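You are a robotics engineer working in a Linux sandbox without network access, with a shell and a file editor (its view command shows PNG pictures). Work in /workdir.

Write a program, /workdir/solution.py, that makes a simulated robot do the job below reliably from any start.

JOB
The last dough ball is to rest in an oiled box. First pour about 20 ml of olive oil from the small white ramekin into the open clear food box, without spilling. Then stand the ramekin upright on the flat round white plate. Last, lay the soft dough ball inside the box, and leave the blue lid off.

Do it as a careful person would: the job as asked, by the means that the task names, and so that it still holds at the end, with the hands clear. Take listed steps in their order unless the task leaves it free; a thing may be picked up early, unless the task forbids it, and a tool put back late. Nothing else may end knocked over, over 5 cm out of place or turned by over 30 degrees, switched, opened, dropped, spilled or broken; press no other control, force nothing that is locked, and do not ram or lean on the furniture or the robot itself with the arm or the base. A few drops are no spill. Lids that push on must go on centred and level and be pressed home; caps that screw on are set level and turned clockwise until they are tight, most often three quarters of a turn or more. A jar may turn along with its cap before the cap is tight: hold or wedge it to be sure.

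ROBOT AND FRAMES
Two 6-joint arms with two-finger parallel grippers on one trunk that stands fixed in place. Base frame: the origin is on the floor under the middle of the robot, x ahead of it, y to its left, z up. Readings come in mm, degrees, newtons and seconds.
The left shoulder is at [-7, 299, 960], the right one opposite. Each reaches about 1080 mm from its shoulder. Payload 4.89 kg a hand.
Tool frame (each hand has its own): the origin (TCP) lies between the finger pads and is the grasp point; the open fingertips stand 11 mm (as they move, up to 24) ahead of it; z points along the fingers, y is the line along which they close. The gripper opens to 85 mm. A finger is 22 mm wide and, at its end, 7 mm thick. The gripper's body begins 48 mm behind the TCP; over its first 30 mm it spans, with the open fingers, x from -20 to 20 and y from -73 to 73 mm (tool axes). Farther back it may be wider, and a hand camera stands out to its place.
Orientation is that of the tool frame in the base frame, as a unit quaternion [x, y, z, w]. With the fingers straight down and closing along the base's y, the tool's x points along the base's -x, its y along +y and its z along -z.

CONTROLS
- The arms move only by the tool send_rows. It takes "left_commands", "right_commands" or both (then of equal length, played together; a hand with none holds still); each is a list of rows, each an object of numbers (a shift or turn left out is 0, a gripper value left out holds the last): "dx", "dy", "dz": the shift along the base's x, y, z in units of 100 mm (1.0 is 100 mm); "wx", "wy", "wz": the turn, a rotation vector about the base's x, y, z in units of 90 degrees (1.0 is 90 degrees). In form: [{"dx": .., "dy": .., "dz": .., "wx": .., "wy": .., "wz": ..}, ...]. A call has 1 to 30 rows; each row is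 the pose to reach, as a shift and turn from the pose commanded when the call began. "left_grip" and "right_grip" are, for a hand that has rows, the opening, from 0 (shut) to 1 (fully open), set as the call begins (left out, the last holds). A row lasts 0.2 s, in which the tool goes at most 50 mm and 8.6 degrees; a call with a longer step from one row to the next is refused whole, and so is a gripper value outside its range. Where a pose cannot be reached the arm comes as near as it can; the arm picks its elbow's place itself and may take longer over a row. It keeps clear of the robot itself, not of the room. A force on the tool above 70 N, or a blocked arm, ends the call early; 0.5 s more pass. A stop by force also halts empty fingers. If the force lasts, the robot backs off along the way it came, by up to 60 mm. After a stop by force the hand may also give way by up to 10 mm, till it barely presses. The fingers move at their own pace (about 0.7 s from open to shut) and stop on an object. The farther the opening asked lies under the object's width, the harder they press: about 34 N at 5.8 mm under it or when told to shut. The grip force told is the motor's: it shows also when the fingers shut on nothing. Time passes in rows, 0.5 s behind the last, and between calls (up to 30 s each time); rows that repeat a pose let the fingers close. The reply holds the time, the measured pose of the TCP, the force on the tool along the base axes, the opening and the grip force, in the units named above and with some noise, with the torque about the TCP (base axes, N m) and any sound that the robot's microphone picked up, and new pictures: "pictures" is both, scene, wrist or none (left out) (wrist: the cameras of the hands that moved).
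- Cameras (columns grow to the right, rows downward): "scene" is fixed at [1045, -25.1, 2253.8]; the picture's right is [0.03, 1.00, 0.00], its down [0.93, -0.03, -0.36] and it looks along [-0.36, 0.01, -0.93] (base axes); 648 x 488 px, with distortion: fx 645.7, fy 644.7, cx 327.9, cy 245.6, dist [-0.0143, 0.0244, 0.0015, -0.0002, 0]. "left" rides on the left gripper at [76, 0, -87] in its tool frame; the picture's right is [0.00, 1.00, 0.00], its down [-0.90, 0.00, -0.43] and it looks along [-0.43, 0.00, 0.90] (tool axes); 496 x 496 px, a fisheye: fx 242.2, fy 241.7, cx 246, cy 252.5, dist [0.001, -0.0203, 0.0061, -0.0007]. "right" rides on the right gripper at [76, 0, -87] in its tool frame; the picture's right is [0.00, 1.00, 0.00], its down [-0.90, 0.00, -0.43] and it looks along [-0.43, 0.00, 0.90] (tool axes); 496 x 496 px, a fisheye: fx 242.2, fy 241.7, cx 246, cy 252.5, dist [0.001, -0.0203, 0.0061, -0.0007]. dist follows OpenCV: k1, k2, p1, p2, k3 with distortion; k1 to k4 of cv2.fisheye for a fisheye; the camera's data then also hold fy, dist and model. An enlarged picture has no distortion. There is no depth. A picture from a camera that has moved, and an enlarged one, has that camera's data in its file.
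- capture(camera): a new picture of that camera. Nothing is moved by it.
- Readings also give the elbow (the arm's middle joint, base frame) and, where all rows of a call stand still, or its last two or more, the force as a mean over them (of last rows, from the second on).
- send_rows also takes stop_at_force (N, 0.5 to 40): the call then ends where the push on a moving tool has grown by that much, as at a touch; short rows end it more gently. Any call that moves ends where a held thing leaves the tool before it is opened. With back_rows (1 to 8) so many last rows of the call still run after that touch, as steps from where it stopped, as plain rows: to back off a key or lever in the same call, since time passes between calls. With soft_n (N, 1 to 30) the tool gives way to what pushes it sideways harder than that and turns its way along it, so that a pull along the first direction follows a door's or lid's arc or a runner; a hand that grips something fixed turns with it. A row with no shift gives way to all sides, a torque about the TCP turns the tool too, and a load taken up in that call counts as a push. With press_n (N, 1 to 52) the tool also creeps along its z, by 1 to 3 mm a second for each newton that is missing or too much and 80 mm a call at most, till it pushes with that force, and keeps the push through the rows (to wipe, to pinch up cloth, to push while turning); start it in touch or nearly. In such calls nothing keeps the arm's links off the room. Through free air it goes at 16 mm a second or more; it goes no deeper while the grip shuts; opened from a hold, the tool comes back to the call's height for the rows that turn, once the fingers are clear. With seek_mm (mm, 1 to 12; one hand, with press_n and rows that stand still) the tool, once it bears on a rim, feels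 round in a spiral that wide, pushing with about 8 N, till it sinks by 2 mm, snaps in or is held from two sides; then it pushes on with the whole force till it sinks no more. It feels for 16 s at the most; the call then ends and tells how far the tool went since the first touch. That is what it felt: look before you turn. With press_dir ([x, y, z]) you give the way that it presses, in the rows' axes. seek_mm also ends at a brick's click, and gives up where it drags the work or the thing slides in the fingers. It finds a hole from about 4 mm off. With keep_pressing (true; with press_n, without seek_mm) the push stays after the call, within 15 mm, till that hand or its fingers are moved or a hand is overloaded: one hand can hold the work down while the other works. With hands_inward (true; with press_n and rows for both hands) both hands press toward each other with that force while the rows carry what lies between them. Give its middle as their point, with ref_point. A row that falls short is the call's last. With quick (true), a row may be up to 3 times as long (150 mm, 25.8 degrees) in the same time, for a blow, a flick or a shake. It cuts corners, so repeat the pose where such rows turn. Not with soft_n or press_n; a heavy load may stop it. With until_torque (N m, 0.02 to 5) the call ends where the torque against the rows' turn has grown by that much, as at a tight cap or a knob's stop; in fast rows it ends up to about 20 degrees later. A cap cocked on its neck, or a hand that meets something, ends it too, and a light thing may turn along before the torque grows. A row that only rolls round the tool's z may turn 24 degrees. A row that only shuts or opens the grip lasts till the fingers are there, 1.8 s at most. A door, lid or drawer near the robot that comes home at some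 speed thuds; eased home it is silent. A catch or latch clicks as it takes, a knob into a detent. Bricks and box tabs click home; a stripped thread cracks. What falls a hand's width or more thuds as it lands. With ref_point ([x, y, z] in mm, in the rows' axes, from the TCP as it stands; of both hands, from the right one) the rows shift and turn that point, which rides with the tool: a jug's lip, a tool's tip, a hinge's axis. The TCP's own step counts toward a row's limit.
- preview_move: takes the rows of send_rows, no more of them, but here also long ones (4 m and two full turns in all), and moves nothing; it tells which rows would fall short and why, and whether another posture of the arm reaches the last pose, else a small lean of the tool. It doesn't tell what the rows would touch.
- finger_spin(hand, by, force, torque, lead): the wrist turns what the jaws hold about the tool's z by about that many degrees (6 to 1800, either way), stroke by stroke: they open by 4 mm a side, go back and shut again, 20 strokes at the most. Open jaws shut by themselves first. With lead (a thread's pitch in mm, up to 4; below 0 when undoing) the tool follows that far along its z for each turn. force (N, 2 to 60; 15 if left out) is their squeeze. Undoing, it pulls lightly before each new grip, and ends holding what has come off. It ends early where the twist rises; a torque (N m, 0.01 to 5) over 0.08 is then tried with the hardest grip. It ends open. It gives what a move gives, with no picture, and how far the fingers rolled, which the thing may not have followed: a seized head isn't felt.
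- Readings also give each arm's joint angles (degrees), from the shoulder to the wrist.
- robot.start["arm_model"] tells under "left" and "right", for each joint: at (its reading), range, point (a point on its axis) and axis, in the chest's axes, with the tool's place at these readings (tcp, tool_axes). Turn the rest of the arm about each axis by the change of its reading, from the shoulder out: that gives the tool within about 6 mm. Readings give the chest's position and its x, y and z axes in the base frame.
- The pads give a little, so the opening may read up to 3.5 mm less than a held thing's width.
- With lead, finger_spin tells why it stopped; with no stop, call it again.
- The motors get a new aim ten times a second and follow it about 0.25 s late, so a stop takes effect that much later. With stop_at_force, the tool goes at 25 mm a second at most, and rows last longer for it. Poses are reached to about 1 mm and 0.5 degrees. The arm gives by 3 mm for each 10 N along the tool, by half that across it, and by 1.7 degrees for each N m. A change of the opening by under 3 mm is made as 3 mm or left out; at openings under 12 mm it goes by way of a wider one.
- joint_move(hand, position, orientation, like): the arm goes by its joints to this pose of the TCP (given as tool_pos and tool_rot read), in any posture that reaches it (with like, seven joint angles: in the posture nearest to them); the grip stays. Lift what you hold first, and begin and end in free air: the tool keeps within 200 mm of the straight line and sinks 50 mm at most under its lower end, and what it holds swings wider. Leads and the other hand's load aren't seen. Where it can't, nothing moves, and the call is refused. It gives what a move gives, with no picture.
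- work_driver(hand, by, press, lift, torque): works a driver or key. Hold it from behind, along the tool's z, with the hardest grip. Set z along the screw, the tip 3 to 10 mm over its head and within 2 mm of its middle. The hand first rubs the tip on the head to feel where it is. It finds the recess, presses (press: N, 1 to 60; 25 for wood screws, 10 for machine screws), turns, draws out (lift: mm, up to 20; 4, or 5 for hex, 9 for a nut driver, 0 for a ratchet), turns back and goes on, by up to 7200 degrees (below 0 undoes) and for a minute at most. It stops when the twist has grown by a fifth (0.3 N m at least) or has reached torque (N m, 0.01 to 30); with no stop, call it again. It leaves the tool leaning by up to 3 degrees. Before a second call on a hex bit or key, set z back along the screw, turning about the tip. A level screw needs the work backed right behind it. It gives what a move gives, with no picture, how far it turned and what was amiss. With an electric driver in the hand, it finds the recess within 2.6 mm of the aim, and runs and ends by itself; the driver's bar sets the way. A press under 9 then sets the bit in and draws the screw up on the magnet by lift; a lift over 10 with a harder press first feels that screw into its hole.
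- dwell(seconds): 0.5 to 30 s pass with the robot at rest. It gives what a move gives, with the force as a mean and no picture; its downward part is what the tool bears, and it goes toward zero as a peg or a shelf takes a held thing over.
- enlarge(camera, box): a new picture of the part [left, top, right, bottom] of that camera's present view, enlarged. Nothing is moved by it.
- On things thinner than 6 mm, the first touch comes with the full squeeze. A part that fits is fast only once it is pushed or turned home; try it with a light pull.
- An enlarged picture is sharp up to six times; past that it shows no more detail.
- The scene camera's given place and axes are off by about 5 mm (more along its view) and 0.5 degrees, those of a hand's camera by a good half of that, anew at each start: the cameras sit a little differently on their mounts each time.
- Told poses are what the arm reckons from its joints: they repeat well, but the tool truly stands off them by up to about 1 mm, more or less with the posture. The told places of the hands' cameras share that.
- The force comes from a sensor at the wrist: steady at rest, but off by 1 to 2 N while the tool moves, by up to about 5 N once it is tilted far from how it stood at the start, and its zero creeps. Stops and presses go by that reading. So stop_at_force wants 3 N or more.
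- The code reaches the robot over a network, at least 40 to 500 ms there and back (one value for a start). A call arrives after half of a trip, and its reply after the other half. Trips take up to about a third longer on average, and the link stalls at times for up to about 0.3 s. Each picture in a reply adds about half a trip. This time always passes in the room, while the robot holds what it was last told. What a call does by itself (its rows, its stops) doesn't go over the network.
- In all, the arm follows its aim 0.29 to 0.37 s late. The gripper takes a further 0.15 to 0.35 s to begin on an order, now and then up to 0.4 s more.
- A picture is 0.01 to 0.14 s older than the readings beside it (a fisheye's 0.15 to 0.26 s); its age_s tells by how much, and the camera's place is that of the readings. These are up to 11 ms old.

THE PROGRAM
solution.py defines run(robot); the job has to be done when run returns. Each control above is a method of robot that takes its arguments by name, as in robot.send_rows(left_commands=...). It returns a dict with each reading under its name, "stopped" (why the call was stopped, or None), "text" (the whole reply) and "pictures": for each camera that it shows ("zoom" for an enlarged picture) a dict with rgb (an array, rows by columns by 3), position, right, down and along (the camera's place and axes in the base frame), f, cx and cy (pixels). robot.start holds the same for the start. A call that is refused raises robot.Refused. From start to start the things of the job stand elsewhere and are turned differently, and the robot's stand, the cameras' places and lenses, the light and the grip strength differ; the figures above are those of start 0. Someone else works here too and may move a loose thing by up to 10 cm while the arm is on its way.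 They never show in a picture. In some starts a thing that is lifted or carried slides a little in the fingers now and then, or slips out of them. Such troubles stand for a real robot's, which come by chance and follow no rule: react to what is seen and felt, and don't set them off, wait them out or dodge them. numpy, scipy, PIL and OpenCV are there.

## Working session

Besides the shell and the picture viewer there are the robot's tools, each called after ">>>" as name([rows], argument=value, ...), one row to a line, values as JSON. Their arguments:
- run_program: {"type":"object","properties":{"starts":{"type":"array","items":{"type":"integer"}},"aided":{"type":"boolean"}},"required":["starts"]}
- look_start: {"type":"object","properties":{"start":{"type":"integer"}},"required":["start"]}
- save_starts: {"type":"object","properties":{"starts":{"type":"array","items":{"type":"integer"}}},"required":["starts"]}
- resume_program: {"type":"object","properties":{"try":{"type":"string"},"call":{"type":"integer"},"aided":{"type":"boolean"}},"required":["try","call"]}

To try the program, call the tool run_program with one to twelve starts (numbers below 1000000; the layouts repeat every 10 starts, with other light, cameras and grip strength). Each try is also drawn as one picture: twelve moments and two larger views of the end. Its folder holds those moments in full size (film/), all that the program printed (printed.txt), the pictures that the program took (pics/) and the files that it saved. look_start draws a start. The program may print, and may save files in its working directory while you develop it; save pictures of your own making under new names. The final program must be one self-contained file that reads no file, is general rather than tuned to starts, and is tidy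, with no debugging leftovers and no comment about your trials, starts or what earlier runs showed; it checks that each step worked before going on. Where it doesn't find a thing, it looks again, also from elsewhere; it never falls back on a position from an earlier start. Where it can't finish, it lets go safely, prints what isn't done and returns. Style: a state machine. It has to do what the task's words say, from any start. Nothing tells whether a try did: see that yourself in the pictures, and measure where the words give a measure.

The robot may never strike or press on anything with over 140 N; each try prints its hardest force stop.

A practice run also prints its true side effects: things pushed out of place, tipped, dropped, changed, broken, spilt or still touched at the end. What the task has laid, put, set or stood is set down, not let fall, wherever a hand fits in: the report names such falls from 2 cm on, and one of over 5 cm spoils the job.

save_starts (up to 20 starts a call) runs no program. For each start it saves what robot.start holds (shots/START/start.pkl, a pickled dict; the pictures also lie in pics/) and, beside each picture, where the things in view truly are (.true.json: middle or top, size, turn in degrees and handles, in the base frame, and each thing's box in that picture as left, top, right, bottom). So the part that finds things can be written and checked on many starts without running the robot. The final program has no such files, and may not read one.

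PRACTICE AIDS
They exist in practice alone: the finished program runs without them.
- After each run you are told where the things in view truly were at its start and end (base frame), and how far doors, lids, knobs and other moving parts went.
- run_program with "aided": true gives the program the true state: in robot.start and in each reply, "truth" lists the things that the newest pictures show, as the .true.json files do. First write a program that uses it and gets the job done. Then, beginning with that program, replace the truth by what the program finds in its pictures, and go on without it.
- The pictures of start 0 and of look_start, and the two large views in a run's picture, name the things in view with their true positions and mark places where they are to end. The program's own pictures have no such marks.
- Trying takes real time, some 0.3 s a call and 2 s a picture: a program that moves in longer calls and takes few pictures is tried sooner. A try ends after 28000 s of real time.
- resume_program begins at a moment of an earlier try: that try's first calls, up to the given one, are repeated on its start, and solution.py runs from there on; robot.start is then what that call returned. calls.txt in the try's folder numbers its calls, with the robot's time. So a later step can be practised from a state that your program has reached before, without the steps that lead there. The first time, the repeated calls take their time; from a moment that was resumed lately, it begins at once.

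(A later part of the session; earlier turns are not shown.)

View /workdir/work/end_052.png

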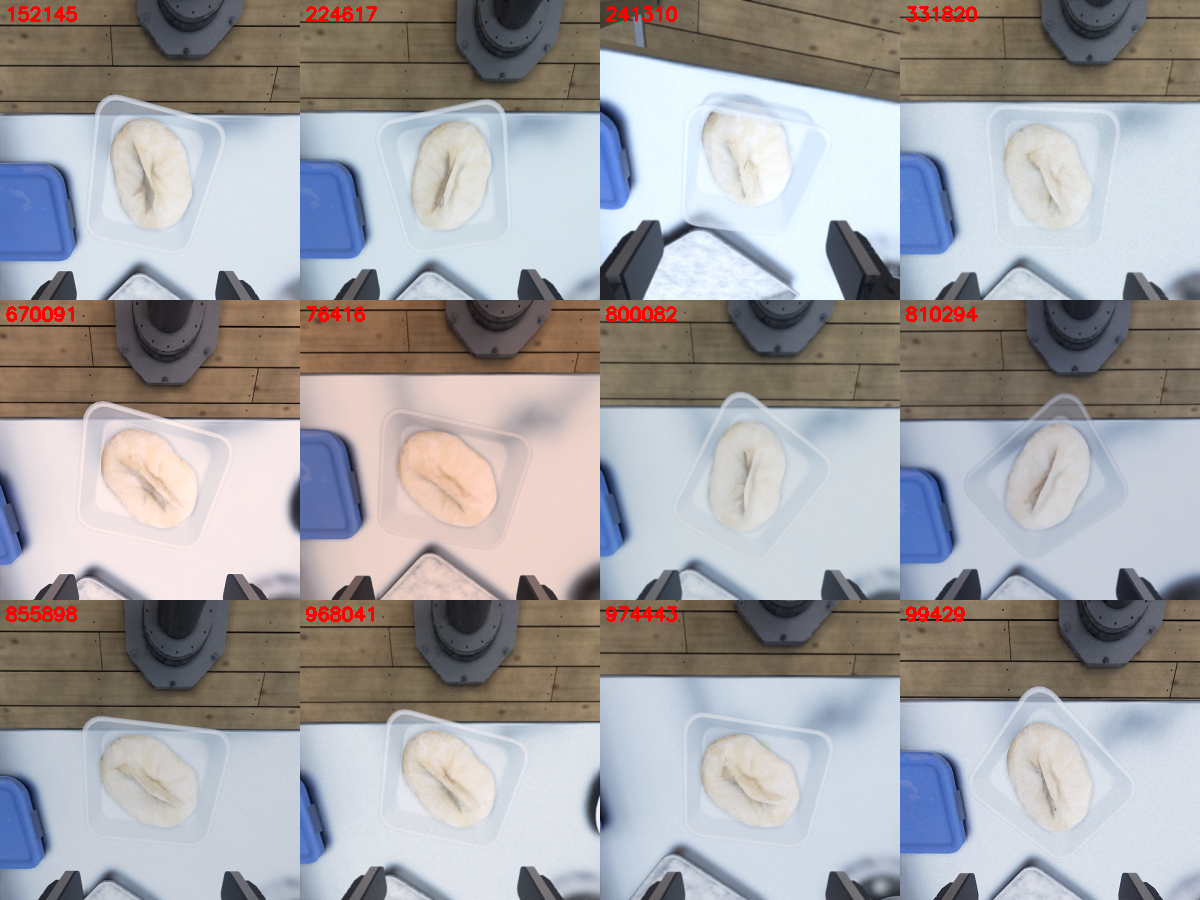

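View /workdir/work/end_053.png

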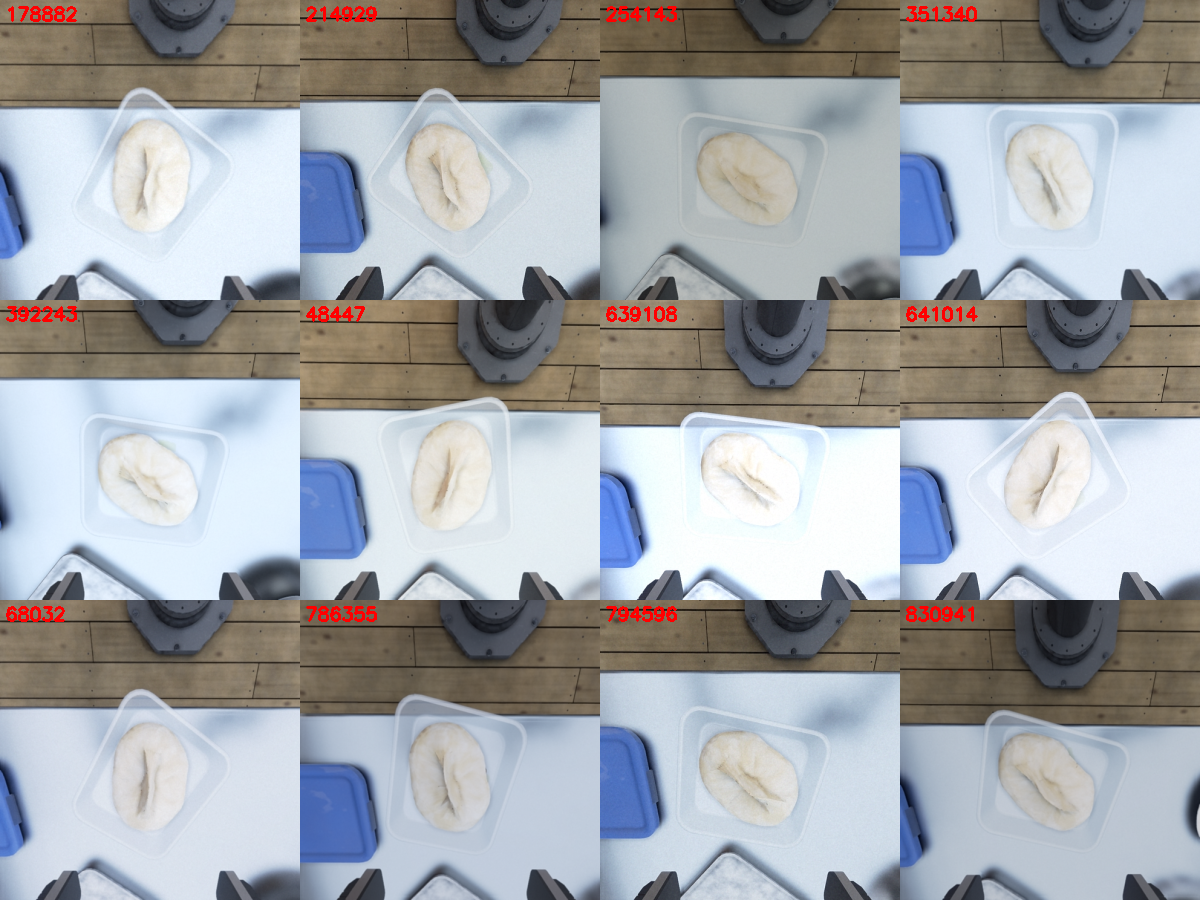

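View /workdir/work/endscene_052.png

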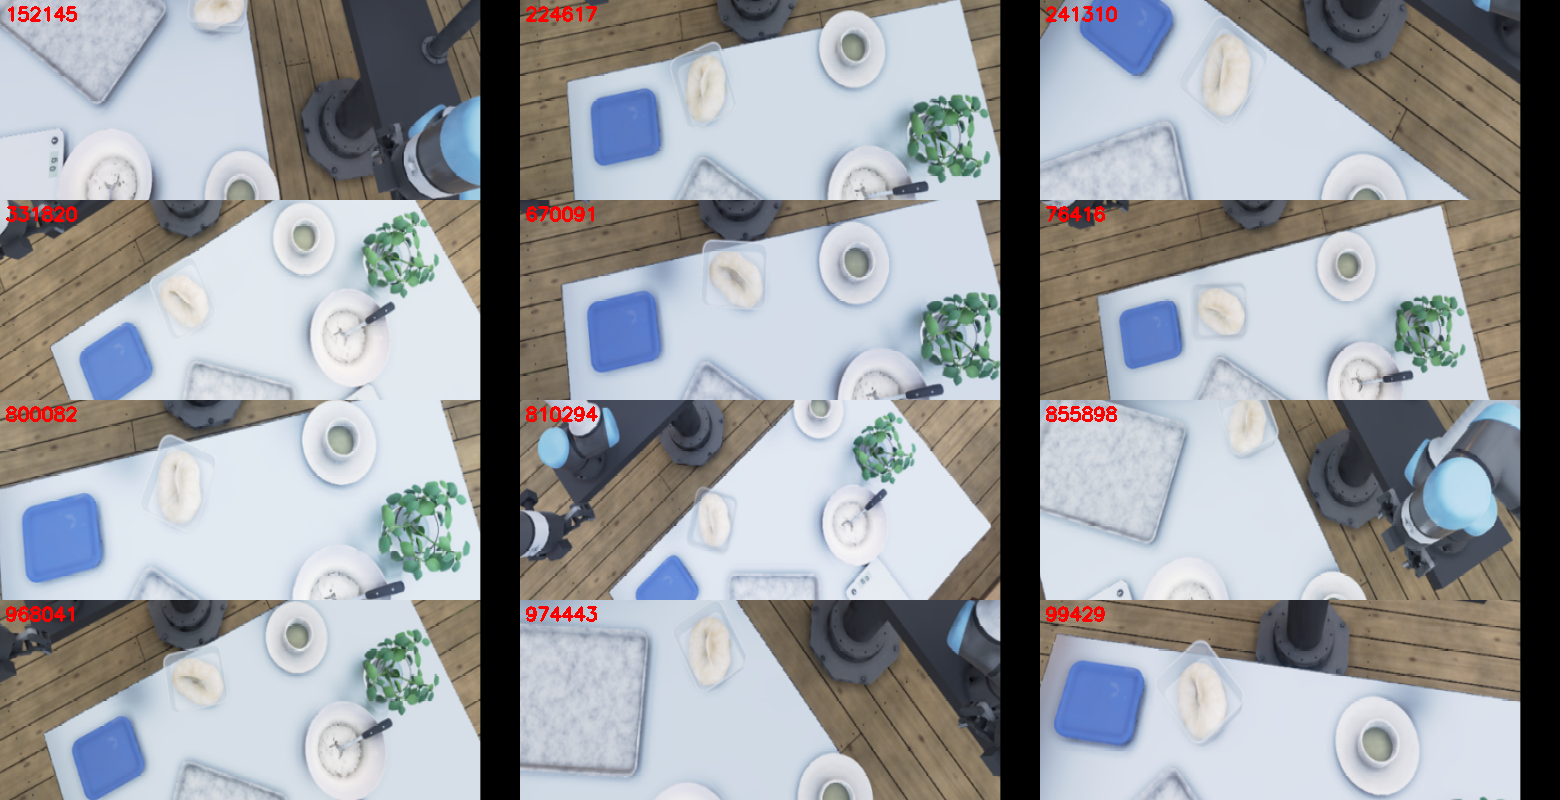

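View /workdir/work/endscene_053.png

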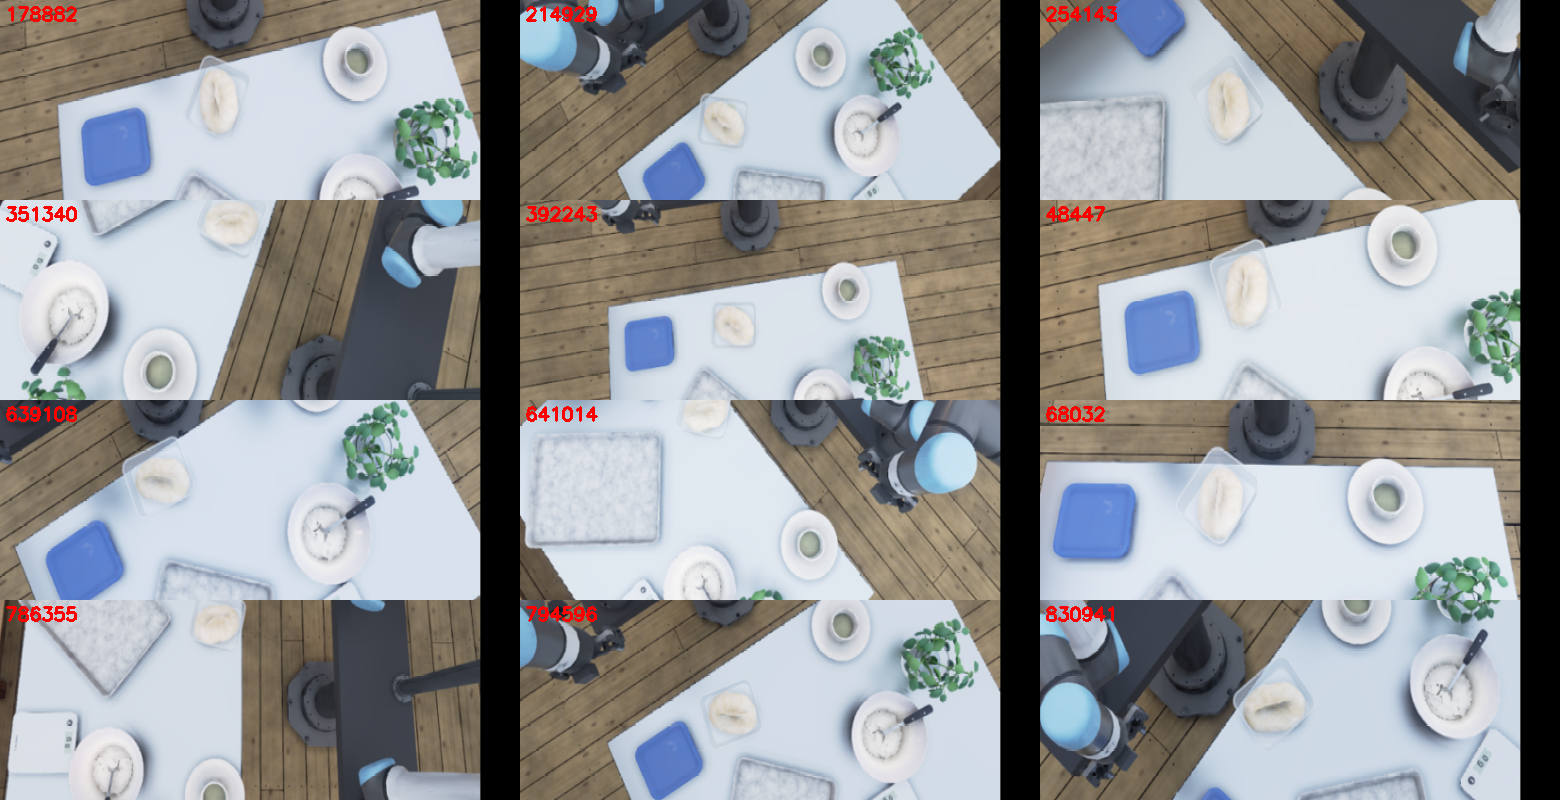

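```bash
cd /workdir; md5sum solution.py work/solution_v051.py; ls runs | tail -26
```

```text
adb9834a6acc1b9a03501f9d48e7f59d  solution.py
adb9834a6acc1b9a03501f9d48e7f59d  work/solution_v051.py
051_start369
051_start511
052_start152145
052_start224617
052_start241310
052_start331820
052_start670091
052_start76416
052_start800082
052_start810294
052_start855898
052_start968041
052_start974443
052_start99429
053_start178882
053_start214929
053_start254143
053_start351340
053_start392243
053_start48447
053_start639108
053_start641014
053_start68032
053_start786355
053_start794596
053_start830941
```

```bash
cd /workdir; python3 - <<'E'
import glob,cv2,numpy as np
tiles=[]
for s in (152145,241310,855898,974443,254143,639108,786355,810294,830941):
    d=glob.glob(f'runs/05[23]_start{s}')[0]
    im=cv2.imread(sorted(glob.glob(d+'/film/*.png'))[-1])
    im=cv2.resize(im,(520,390),interpolation=cv2.INTER_AREA)
    cv2.putText(im,str(s),(5,40),0,0.7,(0,0,255),2); tiles.append(im)
cv2.imwrite('work/end_full_052_053.png',np.vstack([np.hstack(tiles[i:i+3]) for i in (0,3,6)]))
E
for d in runs/052_* runs/053_*; do echo "$d: $(tr '\n' '|' < $d/printed.txt | cut -c1-160)"; done
echo; head -c 600 runs/052_start968041/calls.txt
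echo; for s in 968041 800082 670091; do echo "== $s"; awk '{print $0}' runs/052_start$s/calls.txt | grep -o -E "send_rows|enlarge|capture|dwell|preview_move" | cut -c1 | tr -d '\n'; echo; done
```

```text
runs/052_start152145: Oil poured: 20.3 of 39.2 ml.|All done.|
runs/052_start224617: Oil poured: 18.9 of 38.8 ml.|All done.|
runs/052_start241310: Oil poured: 19.1 of 39.3 ml.|All done.|
runs/052_start331820: Oil poured: 19.4 of 38.9 ml.|All done.|
runs/052_start670091: Oil poured: 20.1 of 38.7 ml.|All done.|
runs/052_start76416: Oil poured: 19.1 of 38.7 ml.|All done.|
runs/052_start800082: Oil poured: 18.9 of 38.5 ml.|All done.|
runs/052_start810294: Oil poured: 21.7 of 37.9 ml.|All done.|
runs/052_start855898: Oil poured: 19.6 of 39.6 ml.|All done.|
runs/052_start968041: Oil poured: 21.3 of 38.5 ml.|All done.|
runs/052_start974443: Oil poured: 20.4 of 38.9 ml.|All done.|
runs/052_start99429: Oil poured: 20.3 of 38.5 ml.|All done.|
runs/053_start178882: Oil poured: 21.0 of 38.5 ml.|All done.|
runs/053_start214929: Oil poured: 20.6 of 37.9 ml.|All done.|
runs/053_start254143: Oil poured: 21.0 of 38.8 ml.|All done.|
runs/053_start351340: Oil poured: 19.9 of 39.6 ml.|All done.|
runs/053_start392243: Oil poured: 21.7 of 37.9 ml.|All done.|
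runs/053_start48447: Oil poured: 20.7 of 39.1 ml.|All done.|
runs/053_start639108: Oil poured: 20.1 of 38.3 ml.|All done.|
runs/053_start641014: Oil poured: 20.8 of 38.0 ml.|All done.|
runs/053_start68032: Oil poured: 19.9 of 39.1 ml.|All done.|
runs/053_start786355: Setback: the ramekin has slid too far in the fingers.|Oil poured: 19.8 of 37.8 ml.|All done.|
runs/053_start794596: Oil poured: 19.6 of 39.0 ml.|All done.|
runs/053_start830941: Oil poured: 19.5 of 38.9 ml.|All done.|

1 0.1 s preview_move
2 3.1 s send_rows
3 3.2 s preview_move
4 6.0 s send_rows
5 6.2 s capture
6 7.3 s enlarge
7 7.7 s capture
8 8.1 s enlarge
9 8.3 s capture
10 8.7 s enlarge
11 9.0 s capture
12 9.5 s enlarge
13 9.8 s preview_move
14 15.0 s send_rows
15 15.2 s enlarge
16 17.3 s preview_move
17 20.3 s send_rows
18 20.4 s enlarge
19 20.9 s preview_move
20 25.2 s send_rows
21 25.4 s enlarge
22 25.8 s preview_move
23 29.6 s send_rows
24 29.8 s enlarge
25 32.0 s preview_move
26 35.0 s send_rows
27 35.2 s enlarge
28 35.5 s preview_move
29 38.5 s send_rows
30 38.6 s enlarge
31 39.0 s preview_move
32 
== 968041
pspscecececepsepsepsepsepsepseppsepsessepsepseepseeessdepesseesssdssdepesseessdssdesseppseepsesspsppssepsepsepsepseppsepscdssppsdpseppsedpssssdpsppssepsepsps
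== 800082
pspsceeepscepscececepsepsepsepsepsepseppsepsessepsepseepseeessdepesseesssdssdesseppseepsesspsppssepsepsepsepsepppsepscdsspppsdpseppsedpssssdpsppssepsepsps
== 670091
pspscecececepsepsepsepsepsepseppsepsessepsepseepseeessdepesseesssdssdesseppseepsesspsppssepsepsepsepseppsepscdssppsdpseppsedpssssdpsppssepsepsps
```

View /workdir/work/end_full_052_053.png

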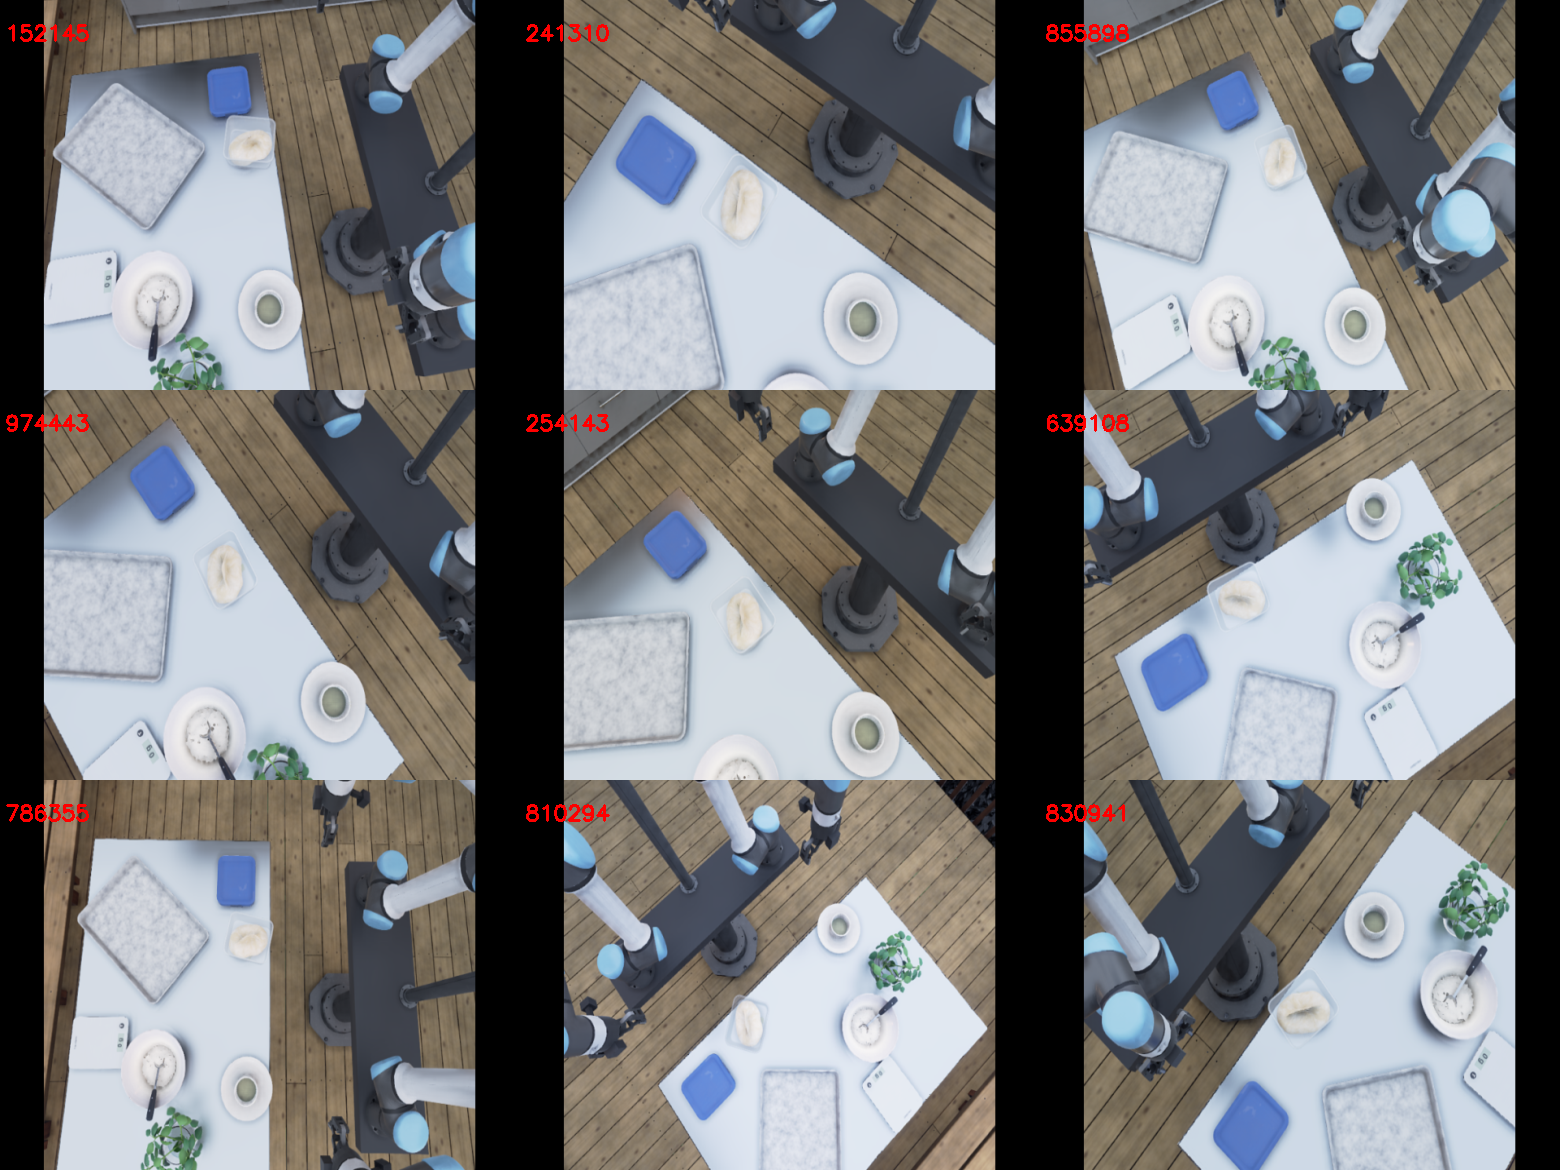

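View /workdir/runs/053_start786355/film.png

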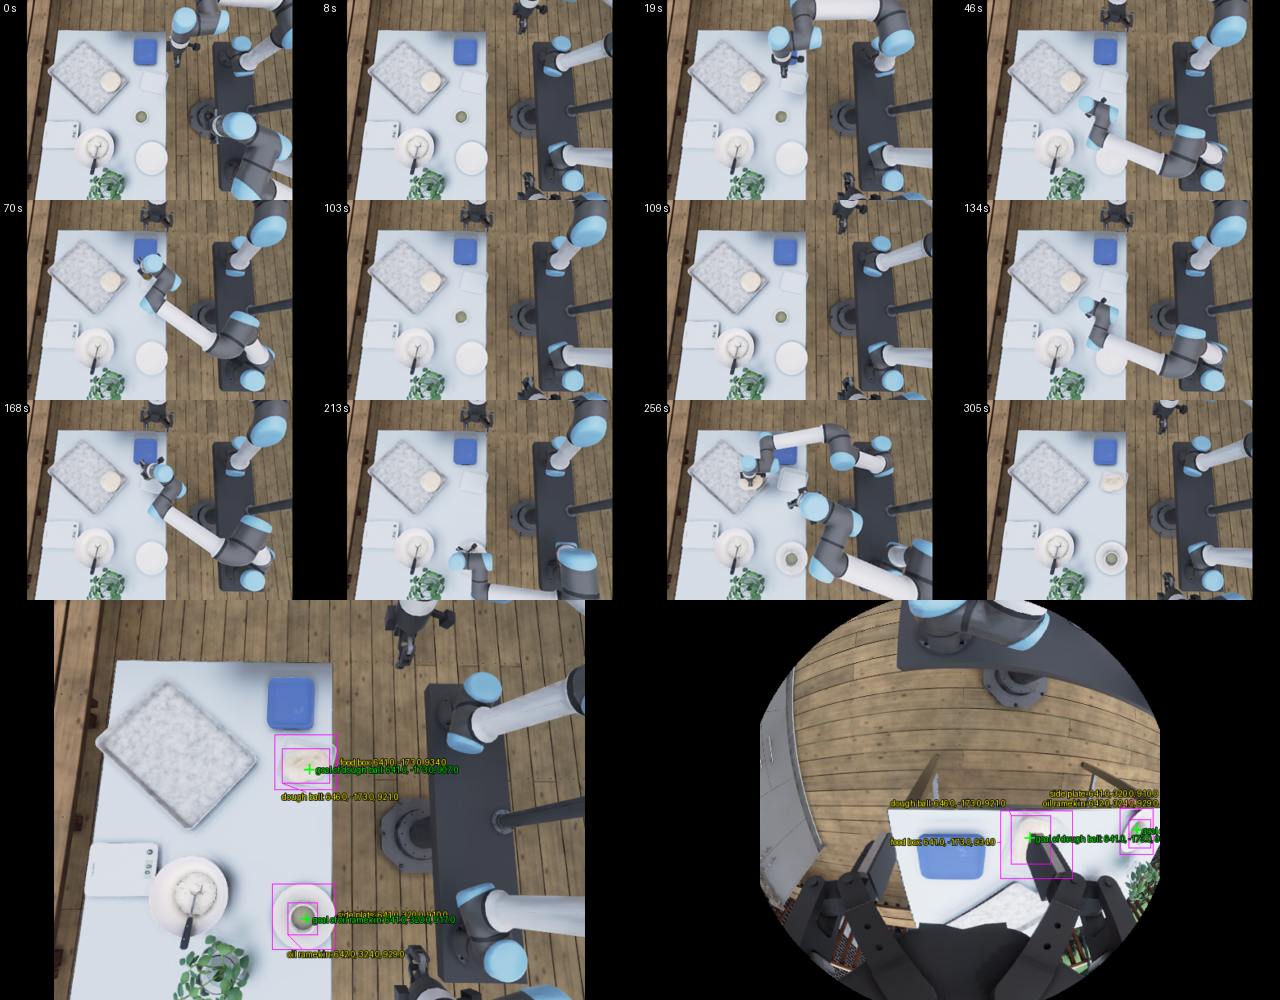

